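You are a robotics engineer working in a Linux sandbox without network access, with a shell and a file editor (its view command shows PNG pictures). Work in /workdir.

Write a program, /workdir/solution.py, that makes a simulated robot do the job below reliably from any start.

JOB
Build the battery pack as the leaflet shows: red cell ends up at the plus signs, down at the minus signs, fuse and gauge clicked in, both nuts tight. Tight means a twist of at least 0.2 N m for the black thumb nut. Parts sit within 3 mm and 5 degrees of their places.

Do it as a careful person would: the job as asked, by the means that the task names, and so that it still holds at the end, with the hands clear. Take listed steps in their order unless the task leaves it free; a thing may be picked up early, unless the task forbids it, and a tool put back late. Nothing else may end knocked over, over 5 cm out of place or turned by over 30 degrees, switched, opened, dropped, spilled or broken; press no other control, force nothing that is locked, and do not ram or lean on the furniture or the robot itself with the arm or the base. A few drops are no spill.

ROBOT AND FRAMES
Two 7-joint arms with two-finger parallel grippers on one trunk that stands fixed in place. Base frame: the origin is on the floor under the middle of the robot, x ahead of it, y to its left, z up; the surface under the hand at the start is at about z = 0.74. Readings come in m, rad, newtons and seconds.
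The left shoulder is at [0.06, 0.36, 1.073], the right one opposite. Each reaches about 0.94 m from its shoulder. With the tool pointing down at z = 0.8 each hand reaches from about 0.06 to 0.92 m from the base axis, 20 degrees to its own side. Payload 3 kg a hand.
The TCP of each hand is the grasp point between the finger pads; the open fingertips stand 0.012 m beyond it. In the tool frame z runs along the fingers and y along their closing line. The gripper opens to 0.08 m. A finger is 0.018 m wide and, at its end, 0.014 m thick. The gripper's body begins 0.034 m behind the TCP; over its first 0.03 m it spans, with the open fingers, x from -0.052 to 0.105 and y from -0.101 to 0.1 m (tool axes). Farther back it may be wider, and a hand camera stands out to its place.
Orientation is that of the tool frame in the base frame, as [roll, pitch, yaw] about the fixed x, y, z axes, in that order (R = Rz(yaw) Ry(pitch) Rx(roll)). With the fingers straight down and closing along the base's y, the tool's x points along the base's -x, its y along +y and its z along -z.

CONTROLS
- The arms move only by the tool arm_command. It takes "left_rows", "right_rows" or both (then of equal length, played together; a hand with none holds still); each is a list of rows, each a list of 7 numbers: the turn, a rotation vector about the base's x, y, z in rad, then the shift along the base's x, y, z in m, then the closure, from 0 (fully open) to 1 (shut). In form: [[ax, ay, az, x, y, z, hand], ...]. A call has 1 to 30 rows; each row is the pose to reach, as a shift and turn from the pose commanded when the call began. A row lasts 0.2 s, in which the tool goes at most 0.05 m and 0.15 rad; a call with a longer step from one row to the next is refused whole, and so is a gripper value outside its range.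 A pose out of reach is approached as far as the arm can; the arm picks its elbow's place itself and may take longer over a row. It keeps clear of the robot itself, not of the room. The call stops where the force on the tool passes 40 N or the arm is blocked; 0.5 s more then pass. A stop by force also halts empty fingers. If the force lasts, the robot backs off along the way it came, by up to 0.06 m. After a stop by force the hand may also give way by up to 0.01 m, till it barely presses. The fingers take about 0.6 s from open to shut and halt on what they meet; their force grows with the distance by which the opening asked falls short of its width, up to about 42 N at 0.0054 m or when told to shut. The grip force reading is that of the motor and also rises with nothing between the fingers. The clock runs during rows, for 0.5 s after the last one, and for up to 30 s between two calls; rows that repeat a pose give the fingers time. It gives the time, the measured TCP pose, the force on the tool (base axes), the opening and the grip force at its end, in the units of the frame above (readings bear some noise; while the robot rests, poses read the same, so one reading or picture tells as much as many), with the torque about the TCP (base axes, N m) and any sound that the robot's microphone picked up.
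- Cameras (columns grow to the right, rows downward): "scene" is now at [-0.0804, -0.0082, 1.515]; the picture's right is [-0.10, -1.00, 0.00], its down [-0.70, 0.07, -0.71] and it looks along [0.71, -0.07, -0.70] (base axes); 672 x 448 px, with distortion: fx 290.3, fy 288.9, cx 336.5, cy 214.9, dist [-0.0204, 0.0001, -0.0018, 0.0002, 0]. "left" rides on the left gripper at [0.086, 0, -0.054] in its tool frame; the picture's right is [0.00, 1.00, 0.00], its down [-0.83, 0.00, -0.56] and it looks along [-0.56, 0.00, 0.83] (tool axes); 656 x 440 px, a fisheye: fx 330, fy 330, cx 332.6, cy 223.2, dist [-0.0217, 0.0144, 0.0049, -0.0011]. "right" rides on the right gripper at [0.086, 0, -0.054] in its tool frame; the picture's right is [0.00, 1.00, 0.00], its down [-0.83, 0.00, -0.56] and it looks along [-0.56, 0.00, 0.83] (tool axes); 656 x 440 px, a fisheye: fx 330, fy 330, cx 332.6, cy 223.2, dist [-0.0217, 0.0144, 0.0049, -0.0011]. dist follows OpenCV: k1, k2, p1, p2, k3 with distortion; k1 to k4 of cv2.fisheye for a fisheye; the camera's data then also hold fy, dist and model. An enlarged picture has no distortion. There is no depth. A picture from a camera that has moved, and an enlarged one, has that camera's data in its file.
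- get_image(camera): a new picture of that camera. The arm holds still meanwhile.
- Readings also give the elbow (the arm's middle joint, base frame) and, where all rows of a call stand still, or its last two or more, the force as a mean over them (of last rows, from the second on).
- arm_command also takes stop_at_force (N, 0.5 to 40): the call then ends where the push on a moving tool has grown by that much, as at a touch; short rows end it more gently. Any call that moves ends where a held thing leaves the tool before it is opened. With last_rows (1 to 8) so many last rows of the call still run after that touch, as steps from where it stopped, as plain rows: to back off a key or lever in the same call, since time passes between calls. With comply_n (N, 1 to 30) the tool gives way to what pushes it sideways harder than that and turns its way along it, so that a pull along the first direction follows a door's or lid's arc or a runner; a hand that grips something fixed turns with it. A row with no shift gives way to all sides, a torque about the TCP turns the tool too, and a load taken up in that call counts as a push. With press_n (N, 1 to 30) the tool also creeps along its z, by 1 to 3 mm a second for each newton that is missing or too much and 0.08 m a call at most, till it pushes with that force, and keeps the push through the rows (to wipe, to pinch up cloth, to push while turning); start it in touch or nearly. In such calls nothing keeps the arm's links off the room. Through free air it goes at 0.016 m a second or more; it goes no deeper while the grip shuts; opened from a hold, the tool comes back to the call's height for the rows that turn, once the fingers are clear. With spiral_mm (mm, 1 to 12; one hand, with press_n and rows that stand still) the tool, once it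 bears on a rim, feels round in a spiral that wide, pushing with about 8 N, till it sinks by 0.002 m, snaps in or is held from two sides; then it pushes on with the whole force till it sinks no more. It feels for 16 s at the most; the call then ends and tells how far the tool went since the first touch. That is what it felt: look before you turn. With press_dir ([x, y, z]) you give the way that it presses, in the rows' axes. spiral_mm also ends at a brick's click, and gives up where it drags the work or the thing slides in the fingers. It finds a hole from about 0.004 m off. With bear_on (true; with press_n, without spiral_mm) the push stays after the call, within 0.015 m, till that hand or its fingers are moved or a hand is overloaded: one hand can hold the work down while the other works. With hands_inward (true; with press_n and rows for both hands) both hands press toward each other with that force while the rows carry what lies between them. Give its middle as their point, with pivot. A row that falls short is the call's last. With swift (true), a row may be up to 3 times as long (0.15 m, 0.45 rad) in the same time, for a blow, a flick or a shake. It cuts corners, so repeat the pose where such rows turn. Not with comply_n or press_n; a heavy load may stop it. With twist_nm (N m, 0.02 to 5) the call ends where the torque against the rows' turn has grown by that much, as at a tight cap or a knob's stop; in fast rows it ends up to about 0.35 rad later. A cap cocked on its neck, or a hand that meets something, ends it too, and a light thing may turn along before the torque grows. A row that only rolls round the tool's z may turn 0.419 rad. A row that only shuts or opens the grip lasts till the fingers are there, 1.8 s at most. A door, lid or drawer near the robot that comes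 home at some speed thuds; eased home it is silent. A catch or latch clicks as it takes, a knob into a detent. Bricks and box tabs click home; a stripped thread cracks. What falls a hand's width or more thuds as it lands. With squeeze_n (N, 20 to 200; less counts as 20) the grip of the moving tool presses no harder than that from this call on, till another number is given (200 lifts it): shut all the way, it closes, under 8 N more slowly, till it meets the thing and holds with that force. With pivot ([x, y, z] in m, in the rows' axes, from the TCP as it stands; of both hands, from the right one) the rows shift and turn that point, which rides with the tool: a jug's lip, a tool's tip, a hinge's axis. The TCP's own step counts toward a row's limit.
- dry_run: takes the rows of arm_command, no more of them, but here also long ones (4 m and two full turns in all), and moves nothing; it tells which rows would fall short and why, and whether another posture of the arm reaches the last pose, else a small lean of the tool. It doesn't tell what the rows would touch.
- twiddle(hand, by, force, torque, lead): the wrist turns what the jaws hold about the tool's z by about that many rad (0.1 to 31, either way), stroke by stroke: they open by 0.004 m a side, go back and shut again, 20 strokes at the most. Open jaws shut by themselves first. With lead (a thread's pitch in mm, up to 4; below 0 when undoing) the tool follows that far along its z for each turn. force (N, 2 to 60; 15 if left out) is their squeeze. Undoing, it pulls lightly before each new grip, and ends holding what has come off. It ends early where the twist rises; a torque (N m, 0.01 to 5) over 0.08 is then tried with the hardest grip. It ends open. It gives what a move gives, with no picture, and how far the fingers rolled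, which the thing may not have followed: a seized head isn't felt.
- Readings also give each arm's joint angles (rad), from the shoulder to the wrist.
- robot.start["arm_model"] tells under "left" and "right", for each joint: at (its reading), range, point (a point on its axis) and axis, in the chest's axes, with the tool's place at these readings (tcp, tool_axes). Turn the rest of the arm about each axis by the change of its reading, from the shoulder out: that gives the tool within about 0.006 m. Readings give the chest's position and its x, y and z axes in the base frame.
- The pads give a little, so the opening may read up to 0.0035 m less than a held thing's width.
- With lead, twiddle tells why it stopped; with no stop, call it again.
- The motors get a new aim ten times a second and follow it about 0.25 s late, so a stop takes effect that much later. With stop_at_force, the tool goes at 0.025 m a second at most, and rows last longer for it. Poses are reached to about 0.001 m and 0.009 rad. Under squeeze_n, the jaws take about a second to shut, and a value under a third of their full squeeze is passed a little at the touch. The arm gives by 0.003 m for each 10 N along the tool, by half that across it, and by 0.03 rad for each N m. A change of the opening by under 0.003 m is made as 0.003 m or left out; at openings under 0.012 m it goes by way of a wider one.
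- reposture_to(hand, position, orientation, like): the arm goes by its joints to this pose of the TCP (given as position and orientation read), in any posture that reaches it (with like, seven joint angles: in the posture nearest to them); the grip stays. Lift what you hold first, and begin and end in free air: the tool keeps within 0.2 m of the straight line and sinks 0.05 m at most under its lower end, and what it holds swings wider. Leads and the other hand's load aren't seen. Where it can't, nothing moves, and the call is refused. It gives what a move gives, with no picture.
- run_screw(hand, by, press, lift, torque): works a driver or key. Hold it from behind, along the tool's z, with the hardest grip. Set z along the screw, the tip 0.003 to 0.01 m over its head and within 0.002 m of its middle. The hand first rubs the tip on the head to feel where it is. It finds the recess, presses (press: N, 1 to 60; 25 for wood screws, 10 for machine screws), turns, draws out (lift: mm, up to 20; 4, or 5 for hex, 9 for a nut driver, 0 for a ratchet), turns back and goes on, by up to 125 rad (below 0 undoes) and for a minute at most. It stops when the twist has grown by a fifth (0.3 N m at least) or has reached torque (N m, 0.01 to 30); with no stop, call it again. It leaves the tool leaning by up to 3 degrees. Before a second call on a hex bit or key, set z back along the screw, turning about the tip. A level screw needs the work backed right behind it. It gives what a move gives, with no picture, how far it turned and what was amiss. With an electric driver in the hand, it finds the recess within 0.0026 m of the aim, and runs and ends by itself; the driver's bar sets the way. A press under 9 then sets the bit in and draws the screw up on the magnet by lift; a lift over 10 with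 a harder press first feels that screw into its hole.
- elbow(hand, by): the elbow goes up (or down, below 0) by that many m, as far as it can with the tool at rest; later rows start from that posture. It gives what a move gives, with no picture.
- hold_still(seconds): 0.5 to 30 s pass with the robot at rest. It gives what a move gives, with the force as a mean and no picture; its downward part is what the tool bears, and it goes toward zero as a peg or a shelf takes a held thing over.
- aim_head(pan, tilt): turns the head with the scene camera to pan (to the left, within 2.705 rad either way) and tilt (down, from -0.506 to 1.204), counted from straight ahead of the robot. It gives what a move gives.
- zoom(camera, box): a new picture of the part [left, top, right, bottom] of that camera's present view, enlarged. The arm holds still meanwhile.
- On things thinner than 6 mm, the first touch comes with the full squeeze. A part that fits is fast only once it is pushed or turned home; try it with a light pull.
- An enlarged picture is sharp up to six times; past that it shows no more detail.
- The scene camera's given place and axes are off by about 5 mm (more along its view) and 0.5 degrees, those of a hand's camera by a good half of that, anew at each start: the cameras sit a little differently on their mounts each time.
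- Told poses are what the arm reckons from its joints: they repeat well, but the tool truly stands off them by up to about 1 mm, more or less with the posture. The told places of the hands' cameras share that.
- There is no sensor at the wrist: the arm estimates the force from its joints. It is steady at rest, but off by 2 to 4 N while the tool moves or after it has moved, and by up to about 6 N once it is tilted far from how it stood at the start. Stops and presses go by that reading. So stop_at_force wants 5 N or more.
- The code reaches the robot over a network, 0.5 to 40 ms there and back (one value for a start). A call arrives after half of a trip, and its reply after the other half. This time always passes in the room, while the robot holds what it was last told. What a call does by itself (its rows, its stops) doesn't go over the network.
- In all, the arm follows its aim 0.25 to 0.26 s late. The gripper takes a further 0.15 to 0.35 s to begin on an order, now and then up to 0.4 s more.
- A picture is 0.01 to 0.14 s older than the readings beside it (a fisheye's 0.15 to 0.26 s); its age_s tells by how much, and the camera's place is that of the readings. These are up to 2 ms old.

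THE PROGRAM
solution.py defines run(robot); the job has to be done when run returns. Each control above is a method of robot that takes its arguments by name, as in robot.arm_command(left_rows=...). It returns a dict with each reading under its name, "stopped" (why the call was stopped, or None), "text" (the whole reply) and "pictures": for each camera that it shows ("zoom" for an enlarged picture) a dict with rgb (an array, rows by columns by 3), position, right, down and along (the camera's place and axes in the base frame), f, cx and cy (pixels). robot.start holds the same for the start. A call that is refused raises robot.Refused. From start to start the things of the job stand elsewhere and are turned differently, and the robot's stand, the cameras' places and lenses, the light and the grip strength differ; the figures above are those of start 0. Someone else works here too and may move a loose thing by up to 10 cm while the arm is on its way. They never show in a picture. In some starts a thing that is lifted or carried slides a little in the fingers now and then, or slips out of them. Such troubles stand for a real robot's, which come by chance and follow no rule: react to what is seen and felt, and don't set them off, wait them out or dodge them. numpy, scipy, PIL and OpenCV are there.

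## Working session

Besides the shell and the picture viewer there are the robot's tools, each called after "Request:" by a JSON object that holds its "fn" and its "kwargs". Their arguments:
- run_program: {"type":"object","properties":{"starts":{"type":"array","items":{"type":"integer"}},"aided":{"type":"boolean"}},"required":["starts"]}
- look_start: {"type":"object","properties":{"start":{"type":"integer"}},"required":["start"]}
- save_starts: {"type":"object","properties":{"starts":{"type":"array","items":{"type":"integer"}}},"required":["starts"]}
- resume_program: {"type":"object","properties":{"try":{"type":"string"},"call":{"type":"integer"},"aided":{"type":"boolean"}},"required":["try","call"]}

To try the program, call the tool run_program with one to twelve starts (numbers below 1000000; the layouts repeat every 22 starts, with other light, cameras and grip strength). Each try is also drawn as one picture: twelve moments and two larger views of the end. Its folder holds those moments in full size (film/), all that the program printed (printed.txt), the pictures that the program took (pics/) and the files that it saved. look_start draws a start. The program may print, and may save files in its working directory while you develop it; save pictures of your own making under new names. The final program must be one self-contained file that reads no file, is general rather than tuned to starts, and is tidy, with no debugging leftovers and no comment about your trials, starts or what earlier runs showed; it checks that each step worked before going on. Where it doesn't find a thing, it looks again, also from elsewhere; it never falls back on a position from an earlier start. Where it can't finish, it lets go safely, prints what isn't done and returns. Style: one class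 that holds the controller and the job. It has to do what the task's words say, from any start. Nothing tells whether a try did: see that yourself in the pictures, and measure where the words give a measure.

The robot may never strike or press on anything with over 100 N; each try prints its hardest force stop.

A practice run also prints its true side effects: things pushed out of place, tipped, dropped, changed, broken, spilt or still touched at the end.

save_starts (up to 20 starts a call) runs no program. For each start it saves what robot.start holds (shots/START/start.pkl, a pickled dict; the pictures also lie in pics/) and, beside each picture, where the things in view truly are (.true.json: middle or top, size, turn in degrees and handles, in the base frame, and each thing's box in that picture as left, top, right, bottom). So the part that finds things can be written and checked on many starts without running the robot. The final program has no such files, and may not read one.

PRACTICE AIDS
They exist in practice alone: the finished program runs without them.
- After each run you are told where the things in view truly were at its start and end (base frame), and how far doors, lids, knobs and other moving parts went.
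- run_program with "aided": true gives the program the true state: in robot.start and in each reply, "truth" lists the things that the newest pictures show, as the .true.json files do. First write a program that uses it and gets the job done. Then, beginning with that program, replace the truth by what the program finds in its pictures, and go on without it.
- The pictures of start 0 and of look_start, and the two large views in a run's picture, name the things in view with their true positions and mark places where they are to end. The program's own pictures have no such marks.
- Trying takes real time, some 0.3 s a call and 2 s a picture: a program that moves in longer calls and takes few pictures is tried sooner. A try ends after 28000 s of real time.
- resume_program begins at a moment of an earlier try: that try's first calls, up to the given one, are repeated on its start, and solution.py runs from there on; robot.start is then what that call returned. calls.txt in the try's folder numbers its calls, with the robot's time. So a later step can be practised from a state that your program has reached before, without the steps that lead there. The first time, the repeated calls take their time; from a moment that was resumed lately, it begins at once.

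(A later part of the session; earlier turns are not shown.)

```bash
cd /workdir && cat src/c_robot.py
```

```text
class PackBuilder:
    """Finds the kit with the hand cameras, plans grips round what stands in the way, and builds the pack."""

    SIDES = {"left": 1, "right": -1}
    OTHER = {"left": "right", "right": "left"}
    CORNER, CELLS = np.array([0.2, -0.95]), (1050, 1700)    # the relief's corner, and its cells of 1 mm

    def __init__(self, robot):
        self.robot, self.now = robot, robot.start
        self.models = make_models()
        self.kinds = make_kinds(self.models)
        self.finger = shape([(solid, ANY, None) for solid in FINGER])
        self.palm = shape([(solid, ANY, None) for solid in PALM[:1]], spacing=50)
        self.finger_skin = skin([solid * MM for solid in FINGER], 4.5 * MM)
        self.palm_skin = np.vstack([skin([solid * MM for solid in PALM[:4]], 10 * MM),
                                    skin([solid * MM for solid in PALM[4:]], 25 * MM)])
        for kind, facts in self.kinds.items():
            self.prepare(kind, facts)
        self.chest = pose(robot.start["chest position"])
        self.arms = {hand: {name: np.array(value) for name, value in robot.start["arm_model"][hand].items()}
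                     for hand in self.SIDES}
        self.offset = {hand: np.zeros(3) for hand in self.SIDES}
        self.aim = {hand: self.tool(hand) for hand in self.SIDES}
        self.closure = dict.fromkeys(self.SIDES, 0.0)
        self.lens = {hand: robot.start["pictures"][hand] for hand in self.SIDES}
        self.mount = {hand: inverse(self.tool(hand)) @ self.told_pose(self.lens[hand]) for hand in self.SIDES}
        self.skew = {hand: pose() for hand in self.SIDES}
        self.arrivals = dict.fromkeys(self.SIDES, 1)
        self.held = dict.fromkeys(self.SIDES)
        self.holder, self.scenery, self.parts, self.mat_colour = None, [], [], {}

    def sift(self, kind, grips, firm=0):
        """Keeps the grips in which the hand clears the part itself; all but the first few are weak ones."""
        frames, widths, costs = map(np.array, zip(*grips))
        points = carry(frames, self.palm_skin[self.palm_skin[:, 2] > -0.06])
        clear = (widths < 0.08 - PLAY) & np.all([(points @ planes[:, :3].T + planes[:, 3]).max(2).min(1) > 3 * MM
                                                 for planes in self.models[kind]["planes"][:2]], 0)
        return dict(frames=frames[clear], widths=widths[clear], costs=costs[clear], weak=np.flatnonzero(clear) >= firm)

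    def prepare(self, kind, facts):
        """Notes a part's grips and measures."""
        model = self.models[kind]
        facts["grips"] = self.sift(kind, facts["firm"] + facts.get("weak", []), len(facts["firm"]))
        facts.update({name: self.sift(kind, facts[name]) for name in ("rough", "touch") if name in facts})
        facts["spins"] = spun(np.arange(facts["turns"]) * 360 / facts["turns"])
        facts["skin"] = skin([corners[::1 + len(corners) // 24] for corners in model["corners"]], 10 * MM)
        facts["middle"] = (model["extent"].min(0) + model["extent"].max(0)) / 2
        facts["radius"] = np.linalg.norm(model["extent"] - facts["middle"], axis=1).max()

    # ------------------------------------------------------------ the robot

    def call(self, control, **arguments):
        reply = getattr(self.robot, control)(**arguments)
        if "left_position" in reply:
            self.now = reply
        return reply

    def tool(self, hand):
        axes = Rotation.from_euler("xyz", self.now[hand + "_orientation"]).as_matrix()
        return pose(self.now[hand + "_position"] + self.offset[hand], axes)

    def opening(self, hand):
        return self.now[hand + "_width"]

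    def force(self, hand):
        return np.array(self.now[hand + "_ft_force"])

    def shoulder(self, hand):
        return carry(self.chest, self.arms[hand]["point"][0])

    def joints(self, hand):
        return np.array(self.now[hand + "_joint angles"])

    def rows(self, hand, poses):
        start = self.aim[hand]
        return [[*map(float, turn_of(goal[:3, :3] @ start[:3, :3].T)), *map(float, goal[:3, 3] - start[:3, 3]),
                 self.closure[hand]] for goal in poses]

    def play(self, hand, poses, **options):
        """Takes the tool through these poses, one a row; returns why it was stopped, or None."""
        poses = list(poses)
        while poses:
            poses = self.straight(self.aim[hand], poses[0], 0.048)[:-1] + poses
            turned = np.linalg.norm(turn_of(np.array(poses[:30])[:, :3, :3] @ self.aim[hand][:3, :3].T), axis=1)
            count = max(1, np.argmax(np.append(turned > 2.8, True)))
            reply = self.call("arm_command", **{hand + "_rows": self.rows(hand, poses[:count])}, **options)
            self.aim[hand], poses = poses[count - 1], poses[count:]
            miss = inverse(self.aim[hand]) @ self.tool(hand)
            give = (3 + np.linalg.norm(self.force(hand))) * MM
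            if reply["stopped"] or "press_n" in options or np.linalg.norm(miss[:3, 3]) > give \
                    or np.linalg.norm(turn_of(miss)) > 0.04:
                self.aim[hand], self.arrivals[hand] = self.tool(hand), 0 if "press_n" in options else 2
            if reply["stopped"] and self.held[hand] and "left the tool" in reply["stopped"]:
                raise RuntimeError(f"the {self.held[hand][0]['kind']} slipped out of the fingers")
            if reply["stopped"]:
                return reply["stopped"]
        return None

    def settle(self, hand):
        """In free air the readings scatter about the commanded pose, so their mean tells where that is."""
        self.arrivals[hand] += 1
        miss = inverse(self.aim[hand]) @ self.tool(hand)
        share = 1 / self.arrivals[hand]
        self.aim[hand] = self.aim[hand] @ pose(share * miss[:3, 3], turn(share * turn_of(miss)))

    def straight(self, start, goal, step=0.04):
        """The poses of a straight move."""
        shift, angle = goal[:3, 3] - start[:3, 3], turn_of(goal[:3, :3] @ start[:3, :3].T)
        count = int(max(np.linalg.norm(shift) / step, np.linalg.norm(angle) / 0.135)) + 1
        shares = np.arange(1, count + 1)[:, None] / count
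        return list(pose(start[:3, 3] + shares * shift, turn(shares * angle) @ start[:3, :3]))

    def glide(self, hand, goal, step=0.04, rest=0, **options):
        return self.play(hand, self.straight(self.aim[hand], goal, step) + [goal] * rest, **options)

    def set_jaws(self, hand, opening):
        self.closure[hand] = float(np.clip(1 - opening / 0.08, 0, 1))
        self.play(hand, [self.aim[hand]])

    @staticmethod
    def told_pose(picture):
        left, _, right = np.linalg.svd(np.array([picture["right"], picture["down"], picture["along"]]).T)
        return pose(picture["position"], left @ right)

    def eye(self, hand, tools):
        return tools @ self.mount[hand] @ self.skew[hand]

    def snap(self, hand, point, radius):
        """An undistorted picture of what lies within radius of point."""
        lens, local = self.lens[hand], carry(inverse(self.eye(hand, self.tool(hand))), point)
        size = np.array(lens["rgb"].shape[1::-1], float)
        centre = [lens["cx"], lens["cy"]] + lens["f"] * unit(local[:2]) * np.arccos(unit(local)[2])
        half = np.clip(lens["f"] * np.arctan(radius / np.linalg.norm(local)), 45, size[1] / 2 - 1)
        centre = np.clip(centre, half, size - half)
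        picture = self.call("zoom", camera=hand, box=[*map(float, centre - half), *map(float, centre + half)])
        return self.view_of(hand, picture["pictures"]["zoom"])

    def view_of(self, hand, picture):
        told, tool = shifted(self.told_pose(picture), self.offset[hand]), self.tool(hand)
        fingers = [(self.finger, tool @ side @ pose(Y * self.opening(hand) / 2)) for side in spun([0, 180])]
        return dict(hand=hand, told=told, pose=told @ self.skew[hand], tool=tool, f=picture["f"],
                    centre=np.array([picture["cx"], picture["cy"]]), screens=fingers + [(self.palm, tool)],
                    log=np.log(picture["rgb"].astype(np.float32) + 12))

    # ------------------------------------------------------------ reach and clearance

    def posture(self, hand, tools):
        """The arm at each of these tool poses with its elbow up: the places of the balls that stand for its wrist,
        how far it is from full stretch, and the wrist's bend (a sine), roll and twist (in degrees)."""
        along = tools[:, :3, 2]
        flange = tools[:, :3, 3] - 0.207 * along - self.shoulder(hand)
        offset = 0 * along
        for _ in range(4):
            wrist = flange - 0.088 * offset
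            span, outward = np.linalg.norm(wrist, axis=1), unit(wrist * [1, 1, 0])
            pitch = (np.arccos(np.clip((span ** 2 + 0.0476) / (0.7856 * span), -1, 1))
                     - np.arcsin(wrist[:, 2] / span) + 0.2116)
            forearm = outward * np.cos(pitch)[:, None] - np.outer(np.sin(pitch), Z)
            normal, hinge = np.cross(Z, outward), np.cross(forearm, along)
            bend = (hinge * normal).sum(1)
            hinge = unit(hinge * np.sign(bend)[:, None] + 0.15 * normal)
            offset = unit(np.cross(along, hinge))
        wrist = flange - 0.088 * offset
        inward = self.SIDES[hand] * np.cross(along, offset)
        balls = (self.shoulder(hand) + wrist)[:, None] + BALLS @ np.stack([inward, forearm], 1)
        roll = np.arccos(np.clip((hinge * normal).sum(1), -1, 1))
        twist = np.arctan2(-(offset * tools[:, :3, 1]).sum(1), -(offset * tools[:, :3, 0]).sum(1))
        twist = abs(wrapped(twist + self.SIDES[hand] * 45 * DEG))
        return balls, REACH - np.linalg.norm(wrist, axis=1), bend, roll / DEG, twist / DEG

    def headroom(self, relief, balls):
        """How high the wrist stands over the things below it."""
        return (balls[..., 2] - self.height(relief["ball"], balls)).min(-1)

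    def strain(self, hand, tools, relief, margin=6 * MM):
        """How ill the arm takes each of these tool poses; infinite if it can't, or if the wrist would touch things."""
        balls, spare, bend, roll, twist = self.posture(hand, tools)
        room = self.headroom(relief, balls)
        cost = (np.maximum(0, (22 * MM - spare) / (16 * MM)) ** 2 + np.maximum(0, (30 * MM - room) / (15 * MM)) ** 2
                + np.minimum(0, (bend + 0.25) / 0.15) ** 2 + np.minimum(0, (bend - 0.15) * (25 + roll) / 18) ** 2
                + (roll / 85) ** 2 + (roll / 65) ** 8 + 0.3 * (twist / 150) ** 4 + ((twist + roll / 2) / 162) ** 20)
        able = (spare > margin) & (room > margin) & (bend > -0.48) & (roll < 70) & (twist < 152)
        return np.where(able, cost, np.inf)

    def raise_relief(self, heights, model, place):
        """Raises the heights to the top of a model."""
        for corners in model["corners"]:
            corners = carry(place, corners)
            planes = np.unique(ConvexHull(corners).equations.round(5), axis=0)
            planes[:, 3] -= 0.5 * MM * np.linalg.norm(planes[:, :2], axis=1)
            low = np.clip((corners[:, :2].min(0) - self.CORNER) / MM - 1, 0, self.CELLS).astype(int)
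            high = np.clip((corners[:, :2].max(0) - self.CORNER) / MM + 3, 0, self.CELLS).astype(int)
            x, y = (self.CORNER[k] + MM * np.arange(low[k], high[k]) for k in (0, 1))
            top, bottom = np.full((len(x), len(y)), np.inf), np.full((len(x), len(y)), -np.inf)
            for a, b, c, d in planes:
                level = -(a * x[:, None] + b * y + d) / (c if abs(c) > 1e-6 else 1e-6)
                top, bottom = (top, np.maximum(bottom, level)) if c < -1e-6 else (np.minimum(top, level), bottom)
            patch = heights[low[0]:high[0], low[1]:high[1]]
            patch[:] = np.maximum(patch, np.where(top >= bottom, np.minimum(top, corners[:, 2].max()), 0))

    def relief(self, without=(), extra=()):
        """Maps of the height of all that stands on the table, widened by nothing, 1, 5 and 14 mm,
        and of the least height for the middle of one of the wrist's balls."""
        heights = self.ground.copy()
        for model, place in [self.item(part) for part in self.parts
                             if not any(part is other for other in without)] + list(extra):
            self.raise_relief(heights, model, place)
        maps = {reach: widened(heights, reach) for reach in (0, 1, 5, 14)}
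        coarse = maps[14][2::5, 2::5]
        maps["ball"] = np.maximum(widened(coarse, 5) + BALL, widened(coarse, 9) + 0.7 * BALL).repeat(5, 0).repeat(5, 1)
        return maps

    def height(self, heights, points):
        index = np.clip((points[..., :2] - self.CORNER) / MM + 0.5, 0, np.subtract(self.CELLS, 1)).astype(int)
        return heights[index[..., 0], index[..., 1]]

    def gap(self, heights, frames, points):
        """For each frame, the least height of these points in it over a map."""
        world = carry(frames, points)
        return (world[..., 2] - self.height(heights, world)).min(-1)

    def finger_points(self, openings):
        one = self.finger_skin + np.multiply.outer(openings, Y / 2)[..., None, :]
        return np.concatenate([one, one * [1, -1, 1]], -2)

    def crowding(self, relief, tools, openings):
        """How near the hand comes to things at each of these poses; infinite if it touches them."""
        cost = np.zeros(len(tools))
        for chunk in np.array_split(np.arange(len(tools)), len(tools) // 500 + 1):
            for palm, reach, least, price in ((False, 1, 0.2, np.inf), (True, 5, 2, np.inf), (False, 5, 0, 0.7),
                                              (True, 14, 6, 0.5)):
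                chunk = chunk[np.isfinite(cost[chunk])]
                points = self.palm_skin if palm else self.finger_points(openings[chunk])
                cost[chunk[self.gap(relief[reach], tools[chunk], points) < least * MM]] += price
        return cost

    # ------------------------------------------------------------ moving through the room

    def chain(self, hand, joints):
        """The tool's pose at these joint angles, a point on each joint's axis, and those axes."""
        arm = self.arms[hand]
        turns = turn(arm["axis"] * (joints - arm["at"])[:, None])
        links = pose(arm["point"] - np.einsum("kij,kj->ki", turns, arm["point"]), turns)
        frames = np.array(list(accumulate(links, np.matmul, initial=self.chest)))[1:]
        points, axes = (np.einsum("kij,kj->ki", frames[:, :3, :3], arm[name]) for name in ("point", "axis"))
        return frames[-1] @ pose(arm["tcp"], arm["tool_axes"].T), points + frames[:, :3, 3], axes

    def contortion(self, hand, joints):
        """How far the elbow has swung from its highest place, or the upper arm has rolled; 1 is too far to stay."""
        shoulder, elbow, wrist = self.chain(hand, joints)[1][[0, 3, 4]]
        level = unit(np.cross(Z, wrist - shoulder))
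        swivel = np.arctan2((elbow - shoulder) @ level, (elbow - shoulder) @ np.cross(unit(wrist - shoulder), level))
        return max(abs(swivel) / (20 * DEG), abs(joints[2]) / 0.6)

    def rehearse(self, hand, poses, relief):
        """How ill the arm would follow these poses, turning its joints as little as it can, as it does.

        Up to 1 is well, and from 2 on it must not be tried."""
        joints, (lowest, highest), ill = self.joints(hand), self.arms[hand]["range"].T, 0.0
        for goal in poses:
            for _ in range(12):
                tool, points, axes = self.chain(hand, joints)
                miss = np.append((goal - tool)[:3, 3], turn_of(goal @ inverse(tool)))
                if np.linalg.norm(miss) < MM:
                    break
                slopes = np.hstack([np.cross(axes, tool[:3, 3] - points), axes])
                joints = np.clip(joints + slopes @ np.linalg.solve(slopes.T @ slopes + 1e-4 * np.eye(6), miss),
                                 lowest, highest)
            room = self.headroom(relief, points[4] - self.SIDES[hand] * BALLS @ axes[[5, 4]])
            spare, play = REACH - np.linalg.norm(points[4] - points[0]), np.minimum(joints - lowest, highest - joints)
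            ill = max(ill, np.linalg.norm(miss) / (3 * MM), 2 - room / (15 * MM), 2.3 - spare / (5 * MM),
                      1.4 - play.min() / 0.25, self.contortion(hand, joints) / 1.4, abs(joints[4]) / 1.7)
            if ill >= 2:
                break
        return ill

    def route(self, hand, goal, relief, opening):
        """Poses that lead up, over all that is in the way and down to the goal; None if none do."""
        start, points = self.aim[hand], np.vstack([self.finger_points(opening), self.palm_skin])
        if self.held[hand]:
            part, grip = self.held[hand]
            points = np.vstack([points, carry(inverse(grip), self.kinds[part["kind"]]["skin"])])
        swings, yaws = zip(*map(swing_and_yaw, (start, goal)))
        middles = [np.arctan2(*(end[:3, 3] - self.shoulder(hand))[1::-1]) - self.SIDES[hand] * 45 * DEG
                   for end in (start, goal)]
        yaws = [middle + wrapped(yaw - middle) for yaw, middle in zip(yaws, middles)]
        share = np.linspace(0, 1, 61)
        bump = np.minimum(1, 4 * np.minimum(share, 1 - share))
        near = np.linalg.norm(goal[:2, 3] - start[:2, 3]) < 0.05 and abs(yaws[1] - yaws[0]) < 0.5
        options = []
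        for sway, pull, righting in product((0, 0.3, -0.3), (0, 0.05, -0.06, 0.12), (0, 0.5, 1)):
            places = start[:3, 3] + np.outer(share, goal[:3, 3] - start[:3, 3])
            inward = bump[:, None] * unit((self.shoulder(hand) - places) * [1, 0.5, 0])
            swing = (swings[0] + np.outer(share, swings[1] - swings[0])) * (1 - righting * bump)[:, None]
            places, swing = places + pull * inward, swing + sway * inward
            path = pose(places, attitude(swing, yaws[0] + share * (yaws[1] - yaws[0])))
            lift = np.maximum(10 * MM - self.gap(relief[14], path, points),
                              35 * MM - self.headroom(relief, self.posture(hand, path)[0]))
            if not near:
                lift = np.maximum(lift, MAT_TOP + 0.075 - carry(path, points)[..., 2].min(1))
            path[:, 2, 3] = self.envelope(share, places[:, 2] + np.maximum(lift, 0))
            if path[:, 2, 3].max() < max(start[2, 3], goal[2, 3], 0.97) + 0.03:
                up = self.straight(start, path[0]) + [path[0]] if path[0, 2, 3] > start[2, 3] + MM else []
                down = [path[-1]] + self.straight(path[-1], goal) if path[-1, 2, 3] > goal[2, 3] + MM else []
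                poses = up + self.paced(path) + down
                ill = self.rehearse(hand, poses, relief)
                if ill <= 1:
                    return poses
                options += [(ill + 0.3 * abs(sway) + abs(pull) + 0.05 * righting, poses)] * int(ill < 2)
        return min(options, key=lambda option: option[0])[1] if options else None

    @staticmethod
    def paced(path):
        """The poses along a path that lie one row apart."""
        steps = np.hstack([np.diff(path[:, :3, 3], axis=0), turn_of(path[1:] @ np.linalg.inv(path[:-1]))])
        rows = np.linalg.norm(steps.reshape(-1, 2, 3), axis=2) / (0.042, 0.13)
        length = np.append(0, np.cumsum(rows.max(1) + 1e-6))
        marks = np.interp(np.linspace(0, length[-1], int(length[-1]) + 2)[1:], length, np.arange(len(path)))
        index = np.minimum(marks.astype(int), len(steps) - 1)
        return [nudged(path[k], (mark - k) * steps[k]) for k, mark in zip(index, marks)]

    @staticmethod
    def envelope(share, heights):
        """The lowest arch that lies over all the heights."""
        hull = ConvexHull(np.stack([np.append(share, [0, 1]), np.append(heights, [0, 0])], 1))
        index = np.sort(hull.vertices[hull.vertices < len(share)])
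        return np.interp(share, share[index], heights[index])

    def home(self, hand):
        limit = -1 if self.holder is None else round(self.holder[1, 3] - WALL + 0.15, 1)
        return pose((0.42, max(limit, 0.42 * self.SIDES[hand]), 1.03), DOWN)

    def follow(self, hand, poses):
        """Goes along a route, and raises the elbow if it has strayed sideways."""
        stop = self.play(hand, poses + poses[-1:] * 2)
        if stop:
            self.rise(hand, 0.04)
            raise RuntimeError(f"the {hand} hand was stopped on its way: {stop}")
        if self.contortion(hand, self.joints(hand)) > 0.8:
            self.call("elbow", hand=hand, by=0.1)
            self.aim[hand], self.arrivals[hand] = self.tool(hand), 1
        if np.any(self.aim[hand] != poses[-1]):
            self.glide(hand, poses[-1], rest=2)

    def surroundings(self, hand):
        return self.relief([self.held[hand][0]] if self.held[hand] else [])

    def retire(self, hand):
        """Takes a hand out of the way, by its joints if there is no other route, and unwinds its arm there."""
        home = self.home(hand)
        if np.linalg.norm(self.aim[hand] - home) > 0.05:
            poses = self.route(hand, home, self.surroundings(hand), self.opening(hand))
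            if poses:
                self.follow(hand, poses)
            else:
                self.rise(hand, max(0, home[2, 3] - self.aim[hand][2, 3]))
        if np.linalg.norm(self.aim[hand] - home) > 0.05 or self.contortion(hand, self.joints(hand)) > 1:
            self.call("reposture_to", hand=hand, position=list(home[:3, 3] - self.offset[hand]),
                      orientation=[np.pi, 0, np.pi], like=[0, -0.5, 0, 2.7, 0, 1, 0])
            self.aim[hand], self.arrivals[hand] = self.tool(hand), 1

    def travel(self, hand, goal, opening=None):
        """Moves a hand, and what it holds, to a pose in free air; the other hand gets out of the way first."""
        self.retire(self.OTHER[hand])
        relief, widest = self.surroundings(hand), max(self.opening(hand), opening or 0)
        poses = self.route(hand, goal, relief, widest)
        if poses is None:
            self.retire(hand)
            poses = self.route(hand, goal, relief, widest)
        if poses is None:
            raise RuntimeError(f"no way for the {hand} hand")
        if opening is not None:
            self.closure[hand] = float(np.clip(1 - opening / 0.08, 0, 1))
        self.follow(hand, poses)
        if np.linalg.norm(self.tool(hand)[:3, 3] - goal[:3, 3]) > 12 * MM:
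            raise RuntimeError(f"the {hand} hand fell short")
        self.settle(hand)

    def viewpoints(self, hand, point, distance, relief, flattest=32):
        """Tool poses from which the hand's camera looks at a point, with their costs."""
        yaw, pitch = (grid.ravel() for grid in np.meshgrid(np.arange(-180, 180, 15) * DEG,
                                                           np.arange(-24, flattest + 1, 8) * DEG))
        tools = pose(axes=turn(np.outer(yaw, Z)) @ turn(np.outer(-pitch, Y)) @ DOWN)
        eyes = self.eye(hand, tools)
        tools = shifted(tools, point - distance * unit(eyes[:, :3, 2] - 0.12 * eyes[:, :3, 1]) - eyes[:, :3, 3])
        cost = self.strain(hand, tools, relief, 10 * MM)
        points = np.vstack([self.finger_points(0.08), self.palm_skin])
        lowest = carry(tools, points)[..., 2].min(1)
        cost[(self.gap(relief[14], tools, points) < 15 * MM) | (lowest < MAT_TOP + 0.075)] = np.inf
        turned = np.linalg.norm(turn_of(tools[:, :3, :3] @ self.aim[hand][:3, :3].T), axis=1)
        return tools, cost + 0.15 * turned

    def look_from(self, hand, point, radius, distance, sight):
        """A picture of a point, seen as nearly along sight as the arm allows; None if it can't be seen."""
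        tools, cost = self.viewpoints(hand, point, distance, self.relief())
        cost += 6 * np.linalg.norm(unit(point - self.eye(hand, tools)[:, :3, 3]) - unit(np.array(sight)), axis=1)
        if not np.isfinite(cost.min()):
            return None
        self.travel(hand, tools[cost.argmin()], 0.08)
        return self.snap(hand, point, radius)
```

```bash
cd /workdir && cat src/d_vision.py src/e_survey.py
```

```text
    # ------------------------------------------------------------ fitting models to pictures

    @staticmethod
    def pixels(view, points):
        local = carry(inverse(view["pose"]), points)
        return local[..., :2] / np.maximum(local[..., 2:], 1e-3) * view["f"] + view["centre"]

    @staticmethod
    def crossings(planes, eye, points):
        """Where the rays from the eye (0) through the points (1) enter and leave a convex solid."""
        slope = (points - eye) @ planes[:, :3].T
        reach = -(planes[:, :3] @ eye + planes[:, 3] + 0.06 * MM) / np.where(abs(slope) < 1e-12, 1e-12, slope)
        return (np.where(slope <= -1e-12, reach, -np.inf).max(1),
                np.where(slope > -1e-12, reach, np.inf).min(1))

    def outline(self, model, place, view, others=(), least=0.0):
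        """The model's edge samples that the view shows, with their pixels, normals and colour mixes.

        Details narrower than least, or than a few pixels, are left out."""
        eye = carry(inverse(place), view["pose"][:3, 3])
        scale = view["f"] / np.linalg.norm(eye)
        sight = unit(eye - model["point"])
        one, two = (sight * model["face1"]).sum(1), (sight * model["face2"]).sum(1)
        on_rim = (one * two <= 0) & (model["rim"] >= 0)
        mix = np.where(on_rim, model["rim"], np.where(np.minimum(one, two) > 0.2, model["crease"], -1))
        index = np.flatnonzero((mix >= 0) & (model["girth"] > max(least, 3 / scale)))
        points, mix, shown = model["point"][index], mix[index], np.ones(len(index), bool)
        for planes in model["planes"]:
            enter, leave = self.crossings(planes, eye, points)
            shown &= (enter >= leave) | (enter >= 1) | (leave <= 0)
            mix[(enter < leave) & (enter >= 1) & on_rim[index]] = ANY
        world, own = carry(place, points), shown.copy()
        for other, where in [*others, *view["screens"]]:
            back = inverse(where)
            for planes in other["planes"]:
                enter, leave = self.crossings(planes, carry(back, view["pose"][:3, 3]), carry(back, world))
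                shown &= (enter >= leave) | (enter >= 0.99) | (leave <= 0)
        pixel = self.pixels(view, world)
        along = self.pixels(view, carry(place, points + MM * model["tangent"][index])) - pixel
        outward = self.pixels(view, carry(place, points + 0.1 * MM * unit(model["out"][index]))) - pixel
        normal = unit(along[:, ::-1] * [1, -1])
        normal *= np.sign((normal * outward).sum(1))[:, None]
        shown &= ((pixel > 3) & (pixel < np.array(view["log"].shape[1::-1]) - 4)).all(1)
        weight = model["weight"][index] * np.minimum(1, np.linalg.norm(along, axis=1) / (scale * MM)) ** 2
        return dict(point=points[shown], pixel=pixel[shown], normal=normal[shown], mix=mix[shown],
                    weight=weight[shown], scale=scale, seen=weight[shown].sum() / (weight[own].sum() + 1e-9))

    @staticmethod
    def seek_edges(view, line, reach):
        """Adds to each sample the three best edges within reach pixels along its normal."""
        steps = np.arange(-int(reach) - 3, int(reach) + 4)
        along = line["normal"][:, ::-1] * [1, -1]
        profile = 0
        for aside in (-1.5, 0, 1.5):
            at = ((line["pixel"] + aside * along)[:, None] + steps[:, None] * line["normal"][:, None])
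            at = at.astype(np.float32)
            profile = profile + cv2.remap(view["log"], at[..., 0], at[..., 1], cv2.INTER_LINEAR,
                                          borderMode=cv2.BORDER_REPLICATE) / 3
        fall = -ndimage.gaussian_filter1d(profile, 1.0, axis=1, order=1, mode="nearest")
        plain = np.linalg.norm(ndimage.gaussian_filter1d(np.exp(profile), 1.0, axis=1, order=1, mode="nearest"),
                               axis=2)
        strength = np.where((line["mix"] == ANY)[:, None], 0.6 * np.linalg.norm(fall, axis=2),
                            np.einsum("nsc,nc->ns", fall, MIXES[line["mix"]]))
        peak = np.zeros_like(strength)
        peak[:, 2:-2] = np.where((strength >= ndimage.maximum_filter1d(strength, 3, axis=1))
                                 & (strength > 0.02), strength, 0)[:, 2:-2]
        rows = np.arange(len(peak))[:, None]
        best = np.argsort(-peak, axis=1)[:, :3]
        value = peak[rows, best]
        best = np.clip(best, 2, len(steps) - 3)
        best += np.argmax([plain[rows, best + k] for k in (-1, 0, 1)], axis=0) - 1
        before, here, after = (plain[rows, best + k] for k in (-1, 0, 1))
        offset = np.clip(0.5 * (after - before) / np.maximum(2 * here - before - after, 1e-6), -1, 1)
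        line["found"] = np.where(value > 0.25 * value[:, :1], steps[best] + offset, np.inf)
        line["trust"] = np.minimum(1, value / 0.06)

    def adjust(self, scene, spread, reaches, start=None):
        """Finds the numbers for which the (model, place, view, others) of scene(numbers) match their pictures.

        spread tells how far each number may be from zero, reaches how far edges are sought in each round.
        Returns the numbers and the share of the expected edges that was found."""
        numbers = np.zeros(len(spread)) if start is None else np.array(start, float)
        share = 0.0
        for reach in reaches:
            lines = [self.outline(*sight, least=0.7 * reach) for sight in scene(numbers)]
            used = [k for k, line in enumerate(lines) if len(line["point"]) > 3]
            if not used:
                return numbers, 0.0
            for k, sight in enumerate(scene(numbers)):
                if k in used:
                    self.seek_edges(sight[2], lines[k], max(2.5, max(reach, 0.35 * MM) * lines[k]["scale"]))
            found, trust, weight = (np.concatenate([lines[k][name] for k in used])
                                    for name in ("found", "trust", "weight"))
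            scale = np.concatenate([np.full(len(lines[k]["point"]), lines[k]["scale"]) for k in used])

            def offsets(values):
                sights = scene(values)
                return np.concatenate([((self.pixels(sights[k][2], carry(sights[k][1], lines[k]["point"]))
                                         - lines[k]["pixel"]) * lines[k]["normal"]).sum(1) for k in used])

            origin = numbers
            slopes = np.stack([offsets(origin + 1e-5 * axis) / 1e-5 for axis in np.eye(len(spread))], 1)
            rows = np.arange(len(found))
            for tightness in (1.2, 1.0, 0.8, 0.6, 0.5):
                limit = np.maximum(1.6, tightness * reach * scale)
                misses = np.clip(found - (slopes @ (numbers - origin))[:, None], -1e3, 1e3)
                votes = trust * np.maximum(0, 1 - (misses / limit[:, None]) ** 2) ** 2
                choice = votes.argmax(1)
                miss, vote = misses[rows, choice], votes[rows, choice]
                weighted = slopes.T * (vote * weight / (0.6 * limit) ** 2)
                numbers = numbers + np.linalg.solve(weighted @ slopes + np.diag(1 / np.square(spread)),
                                                    weighted @ miss - numbers / np.square(spread))
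            votes = trust * np.maximum(0, 1 - (misses / np.maximum(limit, 0.35 * MM * scale)[:, None]) ** 2) ** 2
            share = votes.max(1) @ weight / weight.sum()
        return numbers, share

    def fit(self, model, place, views, others=(), spread=(8, 8, 2, 3, 3, 10), reach=3, about=None, finest=0.3):
        """Refines a model's place from pictures; spread is in mm and degrees, reach in mm.

        Returns the place with the share of the model's edges that was found."""
        reaches = [r * MM for r in (6, 4, 3, 2, 1.4, 1, 0.6, 0.4, 0.3) if finest <= r <= reach]
        change, share = self.adjust(
            lambda values: [(model, nudged(place, values, about), view, others) for view in views],
            spreads(spread), reaches)
        return nudged(place, change, about), share

    def search(self, model, rest, view, spots, yaws, blur, others=()):
        """Scores a model at each spot by the picture's edges; returns the scores and the best place at each."""
        scale = view["f"] / np.linalg.norm(spots.mean(0) - view["pose"][:3, 3])
        sigma = max(0.8, blur * scale)
        smooth = cv2.GaussianBlur(view["log"], (0, 0), sigma)
        slopes = np.stack([cv2.Sobel(smooth, cv2.CV_32F, *axis) for axis in ((1, 0), (0, 1))], 2) * sigma / 8
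        size = np.array(smooth.shape[1::-1])
        scores, places = np.zeros(len(spots)), pose(spots)
        tiles = np.unique((spots[:, :2] - spots[:, :2].min(0)) // 0.07, axis=0, return_inverse=True)[1].ravel()
        for tile in range(tiles.max() + 1):
            index = np.flatnonzero(tiles == tile)
            middle = spots[index].mean(0)
            for turned in spun(yaws) @ rest:
                line = self.outline(model, shifted(turned, middle), view, others, 2 * blur)
                if line["weight"].sum() < 6:
                    continue
                total = np.cumsum(line["weight"])
                some = np.searchsorted(total, np.linspace(0, total[-1], 91)[:-1] + 1e-6)
                pixel = self.pixels(view, spots[index, None] + carry(turned, line["point"][some]))
                column, row = np.clip(pixel + 0.5, 0, size - 1).astype(int).transpose(2, 0, 1)
                fall = -np.einsum("snkc,nk->snc", slopes[row, column], line["normal"][some])
                strength = np.where(line["mix"][some] == ANY, 0.4 * np.linalg.norm(fall, axis=2),
                                    np.einsum("snc,nc->sn", fall, MIXES[line["mix"][some]]))
                score = np.tanh(strength / 0.12).mean(1)
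                better = score > scores[index]
                scores[index[better]] = score[better]
                places[index[better], :3, :3] = turned[:3, :3]
        return scores, places

    # ------------------------------------------------------------ finding the kit

    def spot(self, x, y, z=0.0):
        """A frame at this place, given in mm in the holder's frame."""
        return self.holder @ pose(np.multiply((x, y, z), MM))

    def lay_out(self):
        """Sets the things that stay in place by the holder's place, and maps their heights."""
        self.scenery = [(self.models["rails"], self.holder), (self.models["stand"], self.spot(*FUSE_STAND))]
        self.scenery += [(self.models["foam"], self.spot(*at)) for at in FOAMS]
        self.floor = np.full(self.CELLS, self.holder[2, 3] - 8 * MM, np.float32)
        self.raise_relief(self.floor, self.models["mat"], self.holder)
        self.ground = self.floor.copy()
        self.ground[:, :max(0, int((self.holder[1, 3] - WALL - self.CORNER[1]) / MM))] = 2
        for model, place in self.scenery + [self.leaflet]:
            self.raise_relief(self.ground, model, place)

    def the(self, kind):
        for part in self.parts:
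            if part["kind"] == kind:
                return part
        raise RuntimeError(f"the {kind} is lost")

    def item(self, part):
        return self.models[part["kind"]], part["place"]

    def find_holder(self):
        self.ground = np.full(self.CELLS, MAT_TOP + 0.12, np.float32)
        model = self.models["holder"]
        for hand, x, y in (("right", 0.75, -0.05), ("left", 0.75, 0.15), ("right", 0.75, -0.3), ("right", 0.55, 0)):
            self.travel(hand, pose((x - 0.19, y, 1.05), DOWN), 0.08)
            view = self.snap(hand, np.array([x, y, MAT_TOP]), 0.3)
            grid = np.mgrid[x - 0.18:x + 0.18:0.003, y - 0.24:y + 0.24:0.003, MAT_TOP:1].reshape(3, -1).T
            scores, places = self.search(model, pose(), view, grid, [-90], 2 * MM)
            place, share = self.fit(model, places[scores.argmax()], [view], spread=(8, 8, 5, 0.5, 0.5, 5), reach=6)
            if share > 0.55:
                self.holder, self.parts = place, [dict(kind="holder", place=place, built=True, failed=[])]
                self.leaflet = (shape([(np.vstack([oblong(600, 200, 0, (0, 250)), oblong(600, 150, 320, (0, 275))]),
                                        ANY, None)], spacing=50), shifted(place, -8 * MM * Z))
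                return self.lay_out()
        raise RuntimeError("the holder was not found")

    def calibrate(self, hand):
        """Finds how the hand's camera truly sits, from pictures of the holder all round.

        The right arm's readings fix the holder's place; the left arm's are made to agree with them there."""
        model, centre, seen = self.models["holder"], pose(0.05 * Z), []
        for sight in [(1, 0, -0.8), (0.3, 1, -1), (0, 0, -1), (0.3, -1, -1)][::-self.SIDES[hand]]:
            view = self.look_from(hand, self.spot(0, 0, 45)[:3, 3], 0.1, 0.24, sight)
            if view:
                place, _ = self.fit(model, self.holder, [view], spread=(8, 8, 8, 1, 1, 2), reach=6)
                place, share = self.fit(model, place, [view], spread=(4, 4, 4, 1, 1, 1), reach=4)
                if share > 0.6:
                    seen.append((view["told"], inverse(view["pose"]) @ place @ centre))
        if len(seen) < 2:
            raise RuntimeError(f"the {hand} camera does not show the holder")
        square = shifted(spun(-90), (*self.holder[:2, 3], MAT_TOP))

        def misses(values):
            back, skew = inverse(nudged(square, values[:6]) @ centre), nudged(pose(), values[6:])
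            errors = [back @ told @ skew @ found for told, found in seen]
            return np.concatenate([np.append(error[:3, 3] / (0.3 * MM), turn_of(error) / (0.1 * DEG)) for error in errors]
                                  + [values / spreads((10, 10, 0.5, 0.05, 0.05, 0.1, 2.5, 2.5, 2.5, 0.3, 0.3, 0.3))])

        values = least_squares(misses, np.zeros(12), loss="soft_l1", f_scale=2, x_scale=MM).x
        place, self.skew[hand] = nudged(square, values[:6]), nudged(pose(), values[6:])
        if hand == "right":
            self.holder = self.the("holder")["place"] = place
            self.lay_out()
        self.offset[hand] = (self.holder - place)[:3, 3]
        self.aim[hand] = shifted(self.aim[hand], self.offset[hand])

    def find_leaflet(self, views):
        """Finds the card that stands behind the mat, so that the hands can keep off it."""
        model, best = self.models["leaflet"], 0.5
        spots = carry(self.holder, np.mgrid[-150:150:4, 140:260:4, -6:-5].reshape(3, -1).T * MM)
        for view in views:
            scores, places = self.search(model, spun(-90), view, spots, np.arange(-14, 15, 2), 3 * MM)
            place, share = self.fit(model, places[scores.argmax()], views, spread=(8, 8, 1, 1, 1, 3), reach=6)
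            if share > best:
                best, self.leaflet = share, (model, place)
        self.lay_out()

    def colour_at(self, view, points):
        pixel = self.pixels(view, points).reshape(-1, 1, 2).astype(np.float32)
        return cv2.remap(view["log"], pixel, None, cv2.INTER_LINEAR, borderValue=(np.nan,) * 3).reshape(-1, 3)

    def tinted(self, view, colour):
        """The picture's pixels that have a colour (mix, least value, share), judged against the mat's."""
< truncated lines 245-247 >
...urs) > 1000 or view["hand"] not in self.mat_colour:
            self.mat_colour[view["hand"]] = np.median(colours, 0)
        return np.float32((view["log"] - self.mat_colour[view["hand"]]) @ np.float32(colour[0]) > colour[1])

    def footprint(self, view, items):
        """The picture's pixels that these (model, place) cover."""
        mask = np.zeros(view["log"].shape[:2], np.uint8)
        for model, place in items:
            for corners in model["corners"]:
                points = carry(place, corners)
                if carry(inverse(view["pose"]), points)[:, 2].min() > 0.01:
                    cv2.fillConvexPoly(mask, cv2.convexHull(self.pixels(view, points).round().astype(np.int32)), 1)
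        return mask

    def around(self, point, but=None, reach=0.17):
        """The (model, place) of the things near a point."""
        items = self.scenery + [self.item(part) for part in self.parts if part is not but]
        return [item for item in items if np.linalg.norm(item[1][:2, 3] - point[:2]) < reach]

    def field(self, view, step):
        """A grid of points on the mat and the table below a camera."""
        eye = view["pose"][:3, 3]
        grid = np.mgrid[eye[0] - 0.4:eye[0] + 0.4:step, eye[1] - 0.4:eye[1] + 0.4:step, 0:1].reshape(3, -1).T
        grid[:, 2] = self.height(self.floor, grid)
        return grid[(carry(inverse(self.holder), grid)[:, 1] > -0.23) & (self.height(self.ground, grid) < MAT_TOP + 0.03)]

    def guesses(self, kind, view, but=None, rests=()):
        """Places at which a picture may show a part of this kind, resting as usual or in these ways."""
        model, facts, guesses = self.models[kind], self.kinds[kind], []
        known = [self.item(part) for part in self.parts if part is not but]
        colour = facts["colours"][0]
        fixed = [self.leaflet] + self.scenery * (kind != "cell")
        mask = self.tinted(view, colour) * (1 - self.footprint(view, view["screens"] + known + fixed))
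        step = 4 * MM if facts["radius"] > 0.05 else 2 * MM
        eye, grid = view["pose"][:3, 3], self.field(view, step)
        for rest in list(rests) or facts["rests"]:
            if kind == "cell":
                guesses += [self.spot(*at, 32.5) @ rest for at in FOAMS]
            extent = carry(rest, model["extent"])
            spots, width = grid - extent[:, 2].min() * Z, np.ptp(extent, axis=0)[:2].min()
            dense = cv2.blur(mask, (int(width * view["f"] / (eye[2] - MAT_TOP)) + 1,) * 2)
            pixel = self.pixels(view, spots + carry(rest, facts["middle"])[2] * Z)
            spots = spots[ndimage.map_coordinates(dense, pixel.T[::-1], order=0) > colour[2]]
            if not len(spots):
                continue
            arc = 360 / facts["turns"] if abs(rest[2, 2]) > 0.5 else 360
            yaws = [0] if arc < 20 else np.arange(0, arc, min(12, 1.5 * step / facts["radius"] / DEG))
            scores, places = self.search(model, rest, view, spots, yaws, 0.6 * step, known)
            for _ in range(facts["count"] + 2):
                if scores.max() < 0.25:
                    break
                place = places[scores.argmax()]
                guesses.append(place)
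                if kind in LOPSIDED:
                    guesses.append(place @ spun(180))
                scores[np.linalg.norm(spots - place[:3, 3], axis=1) < 0.6 * width] = 0
        return [guess for guess in guesses if abs(self.pixels(view, guess[:3, 3]) / mask.shape[::-1] - 0.5).max() < 0.55]

    def stain(self, kind, view, but=None):
        """The pixels of a part's colour that no known thing of a like colour accounts for."""
        facts = self.kinds[kind]
        alike = [(model, place) for model, place in self.around(view["pose"][:3, 3], but, 0.6) + [self.leaflet]
                 if any(model is self.models[name] for name in facts["like"])]
        known = cv2.dilate(self.footprint(view, view["screens"] + alike), np.ones((7, 7)))
        return self.tinted(view, facts["colours"][0]) * (1 - known)

    def blot(self, kind, view):
        """The place over which a picture shows most of a part's stain; None if there is too little."""
        facts, spots = self.kinds[kind], self.field(view, 3 * MM)
        spots[:, 2] = self.height(self.relief()[5], spots) + 0.008
        width = girth(self.models[kind]["extent"] / MM) * view["f"] / (view["pose"][2, 3] - MAT_TOP)
        dense = cv2.blur(self.stain(kind, view), (int(width) + 1,) * 2)
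        shares = ndimage.map_coordinates(dense, self.pixels(view, spots).T[::-1], order=0)
        return pose(spots[(shares + 2 * spots[:, 2]).argmax()] - facts["middle"]) if shares.max(initial=0) > 0.4 else None

    def tumbles(self, kind, point, views, but=None):
        """Places near a point at which these pictures may show a part that has fallen and lies any way round."""
        facts, heights, random = self.kinds[kind], self.relief([but])[0], np.random.default_rng(0)
        points = facts["skin"][random.permutation(len(facts["skin"]))[:60]] - facts["middle"]
        stains = []
        for view in views:
            pixel = view["f"] * MM / np.linalg.norm(point - view["pose"][:3, 3])
            stain = self.stain(kind, view, but)
            stains.append(sum(cv2.GaussianBlur(stain, (0, 0), blur * pixel) for blur in (1.5, 5)) / 2)
        reach = facts["radius"] + 0.02
        places = pose(point + random.uniform(-reach, reach, (6000, 3)), Rotation.random(6000, random).as_matrix())
        places[::2, :3, :3] = (spun(random.uniform(0, 360, 3000)) @ FACES[random.integers(6, size=3000)])[:, :3, :3]
        for scatter in (1, 0.6, 0.4, 0.25, 0.15, 0.1):
            places[:, 2, 3] -= self.gap(heights, places, points) * np.where(scatter > 0.5, 1, 0.5)
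            world = carry(places, 0.85 * points)
            scores = np.mean([ndimage.map_coordinates(stain, self.pixels(view, world).T[::-1], order=0)
                              for stain, view in zip(stains, views)], (0, 1)) - 2 * places[:, 2, 3]
            best = places[np.argsort(-scores)[:60]]
            places = np.repeat(best, 30, 0)
            places = pose(places[:, :3, 3] + random.normal(0, scatter * reach / 5, (1800, 3)),
                          turn(random.normal(0, scatter * 0.3, (1800, 3))) @ places[:, :3, :3])
            places[::30] = best
        halves = [pose(), *pose(axes=turn(np.pi * np.eye(3)))]
        return [place @ half @ pose(-facts["middle"]) for place in best[[0, 20]] for half in halves]

    def settled(self, kind, place):
        """The place of a part that seems to lie flat on the mat or the table, set exactly so."""
        facts, corners = self.kinds[kind], self.models[kind]["extent"]
        floor = self.height(self.ground, carry(place, facts["skin"])).max()
        if kind == "cell" and abs(place[2, 2]) < 0.99:
            place = place @ spun(np.arctan2(place[2, 1], place[2, 0]) / DEG)
        up = np.round(place[2, :3])
        level = nudged(place, np.append(0 * X, np.cross(place[:3, :3] @ unit(up), Z)), pose(self.middle(kind, place)))
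        level = shifted(level, (floor - carry(level, corners)[:, 2].min()) * Z)
        return level if abs(carry(level, corners) - carry(place, corners))[:, 2].max() < 2.5 * MM else place

    def examine(self, kind, place, views, but=None, reach=4, coloured=True, freely=False):
        """Fits a part that is at rest to the pictures; returns its place and how well it matches."""
        model, facts = self.models[kind], self.kinds[kind]
        others = self.around(place[:3, 3], but)
        rise, tilt = (3, 6) if freely or facts["radius"] > 0.05 or len(views) > 1 else (0.05, 0.05)
        yaw = 0.01 if kind == "cell" and abs(place[2, 2]) > 0.9 else 8
        place, share = self.fit(model, place, views, others, (6, 6, rise, tilt, tilt, yaw), reach,
                                finest=0.6 if kind == "nut" else 0.3)
        top = carry(place, model["extent"])[:, 2].max()
        taller = [(other, where) for other, where in others if carry(where, other["extent"])[:, 2].max() > top]
        inside = [self.footprint(view, [(model, place)]) * (1 - self.footprint(view, taller + view["screens"]))
                  for view in views]
        fill = min(sum((self.tinted(view, colour) * mask).sum() for view, mask in zip(views, inside)) / colour[2]
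                   for colour in facts["colours"]) / (1 + sum(mask.sum() for mask in inside))
        seen = max(self.outline(model, place, view, others)["seen"] for view in views)
        if seen < 0.3 or kind == "cell" and not self.right_way_round(place, views[0]):
            return place, 0.0
        return place, share * min(1, fill if coloured else 1) * min(1, 0.5 + 0.7 * seen)

    def right_way_round(self, place, view):
        """Whether the end of a cell that faces the camera is red just if it should be."""
        end = np.sign(carry(inverse(place), view["pose"][:3, 3])[2])
        colours = self.colour_at(view, carry(place, circle(11.4, 32.2 * end) * MM))
        return abs(place[2, 2]) < 0.9 or (np.median(colours @ MIXES[RED]) > 0.25) == (end > 0)

    def clashes(self, kind, place, but=None):
        """Whether a part at this place would lie inside another thing."""
        points = carry(place, np.vstack([self.kinds[kind]["skin"], self.kinds[kind]["middle"]]))
        for model, where in self.around(place[:3, 3], but):
            local = carry(inverse(where), points)
            if model is not self.models["foam"] and any(
                    ((local @ planes[:, :3].T + planes[:, 3]).max(1) < -3 * MM).any() for planes in model["planes"]):
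                return True
        return any(part["kind"] == kind and np.linalg.norm(part["place"][:3, 3] - place[:3, 3]) < 0.015
                   for part in self.parts if part is not but)

    def missing(self):
        return [kind for kind, facts in self.kinds.items()
                if sum(part["kind"] == kind for part in self.parts) < facts["count"]]

    def middle(self, kind, place):
        return carry(place, self.kinds[kind]["middle"])

    def look(self, point, radius, distance, sight):
        """A picture of a point by the hand on its side, or else by the other."""
        for hand in sorted(self.SIDES, key=lambda hand: -self.SIDES[hand] * point[1]):
            view = None if self.held[hand] else self.look_from(hand, point, radius, distance, sight)
            if view:
                return view
        return None

    def study(self, kind, place, but=None):
        """Looks closely from two sides; returns how the part lies there and how well that matches."""
        facts, middle = self.kinds[kind], self.middle(kind, place)
        views = [self.look(middle, facts["radius"] + 0.02, 0.2, (0.45, side, -1)) for side in (0.55, -0.55)]
        views = [view for view in views if view]
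        if not views:
            return place, 0.0
        guesses = [place] + [guess for view in views for guess in self.guesses(kind, view, but)]
        guesses = [guess for guess in guesses if not self.clashes(kind, guess, but)]
        best = max([(place, 0.0)] + [self.examine(kind, guess, views, but) for guess in guesses],
                   key=lambda finding: finding[1])
        if best[1] < 0.55:
            guesses = [guess for view in views if kind in SOCKETS for guess in self.guesses(kind, view, but, FACES)]
            fallen = [self.examine(kind, guess, views, but) for guess in guesses]
            fallen += [self.examine(kind, guess, views, but, 6) for guess in self.tumbles(kind, middle, views, but)]
            best = max([best] + [(where, 0.9 * match) for where, match in fallen], key=lambda finding: finding[1])
        if kind == "gauge":
            body = best[0] @ pose(6.5 * MM * Z)
            guesses = [nudged(best[0], np.append(0 * X, X * roll * DEG), body) @ half
                       for roll in (0, 90, 180, 270) for half in spun([0, 180])]
            best = max([best] + [self.examine(kind, guess, views, but, 2) for guess in guesses],
                       key=lambda finding: finding[1])
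        return best

    def scan(self, views):
        """Adds the missing parts that these pictures show; small and doubtful ones get a closer look."""
        findings = {kind: [] for kind in self.missing()}
        for kind, found in findings.items():
            for view in sorted(views, key=lambda view: -self.tinted(view, self.kinds[kind]["colours"][0]).sum()):
                if kind in self.missing():
                    reach = 6 if self.kinds[kind]["radius"] > 0.05 else 3
                    found += [self.examine(kind, guess, [view], reach=reach) for guess in self.guesses(kind, view)]
                    found.sort(key=lambda finding: -finding[1])
                    self.admit(kind, found, 0.8)
            self.admit(kind, found, 0.57)
        for kind, found in findings.items():
            tried = []
            for place, match in found:
                middle = self.middle(kind, place)
                if match > 0.2 and len(tried) < 3 and kind in self.missing() and not self.clashes(kind, place) \
                        and all(np.linalg.norm(middle - other) > 0.02 for other in tried):
                    tried.append(middle)
                    self.admit(kind, [self.study(kind, place)], 0.45, studied=True)

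    def admit(self, kind, findings, least, studied=False):
        for place, match in findings if studied or kind not in ("fuse", "gauge") else []:
            if match > least and kind in self.missing() and not self.clashes(kind, place):
                self.parts.append(dict(kind=kind, place=self.settled(kind, place), built=False, failed=[]))

    def survey(self):
        self.find_holder()
        views = []
        for hand, columns in (("right", (120, 380)), ("left", (-100, -310))):
            self.calibrate(hand)
            for column, y in ((0, 80), (1, 80), (1, -95), (0, -95)):
                views.append(self.look_from(hand, self.spot(columns[column], y, 10)[:3, 3], 0.18, 0.32, (0.3, 0, -1)))
        self.find_leaflet([view for view in views[::4] if view])
        self.scan([view for view in views if view])
        self.seek(self.holder[:3, 3])

    def seek(self, point):
        """Looks for what is missing from ever other places, beginning over this point."""
        stations = [self.spot(x, y)[:3, 3] for x in range(-420, 500, 180) for y in (110, -30, -170)]
        stations.sort(key=lambda station: np.linalg.norm(station - point))
        looks = [(point, (0.3, side, -1)) for side in (0, 0.6, -0.6)]
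        for point, sight in looks + [(station, (0.1, side, -1)) for side in (0, 0.5) for station in stations]:
            view = self.missing() and self.look(point, 0.15, 0.28, sight)
            if view:
                self.scan([view])
                for kind in self.missing():
                    place = self.blot(kind, view)
                    if place is not None:
                        self.admit(kind, [self.study(kind, place)], 0.45, studied=True)
```

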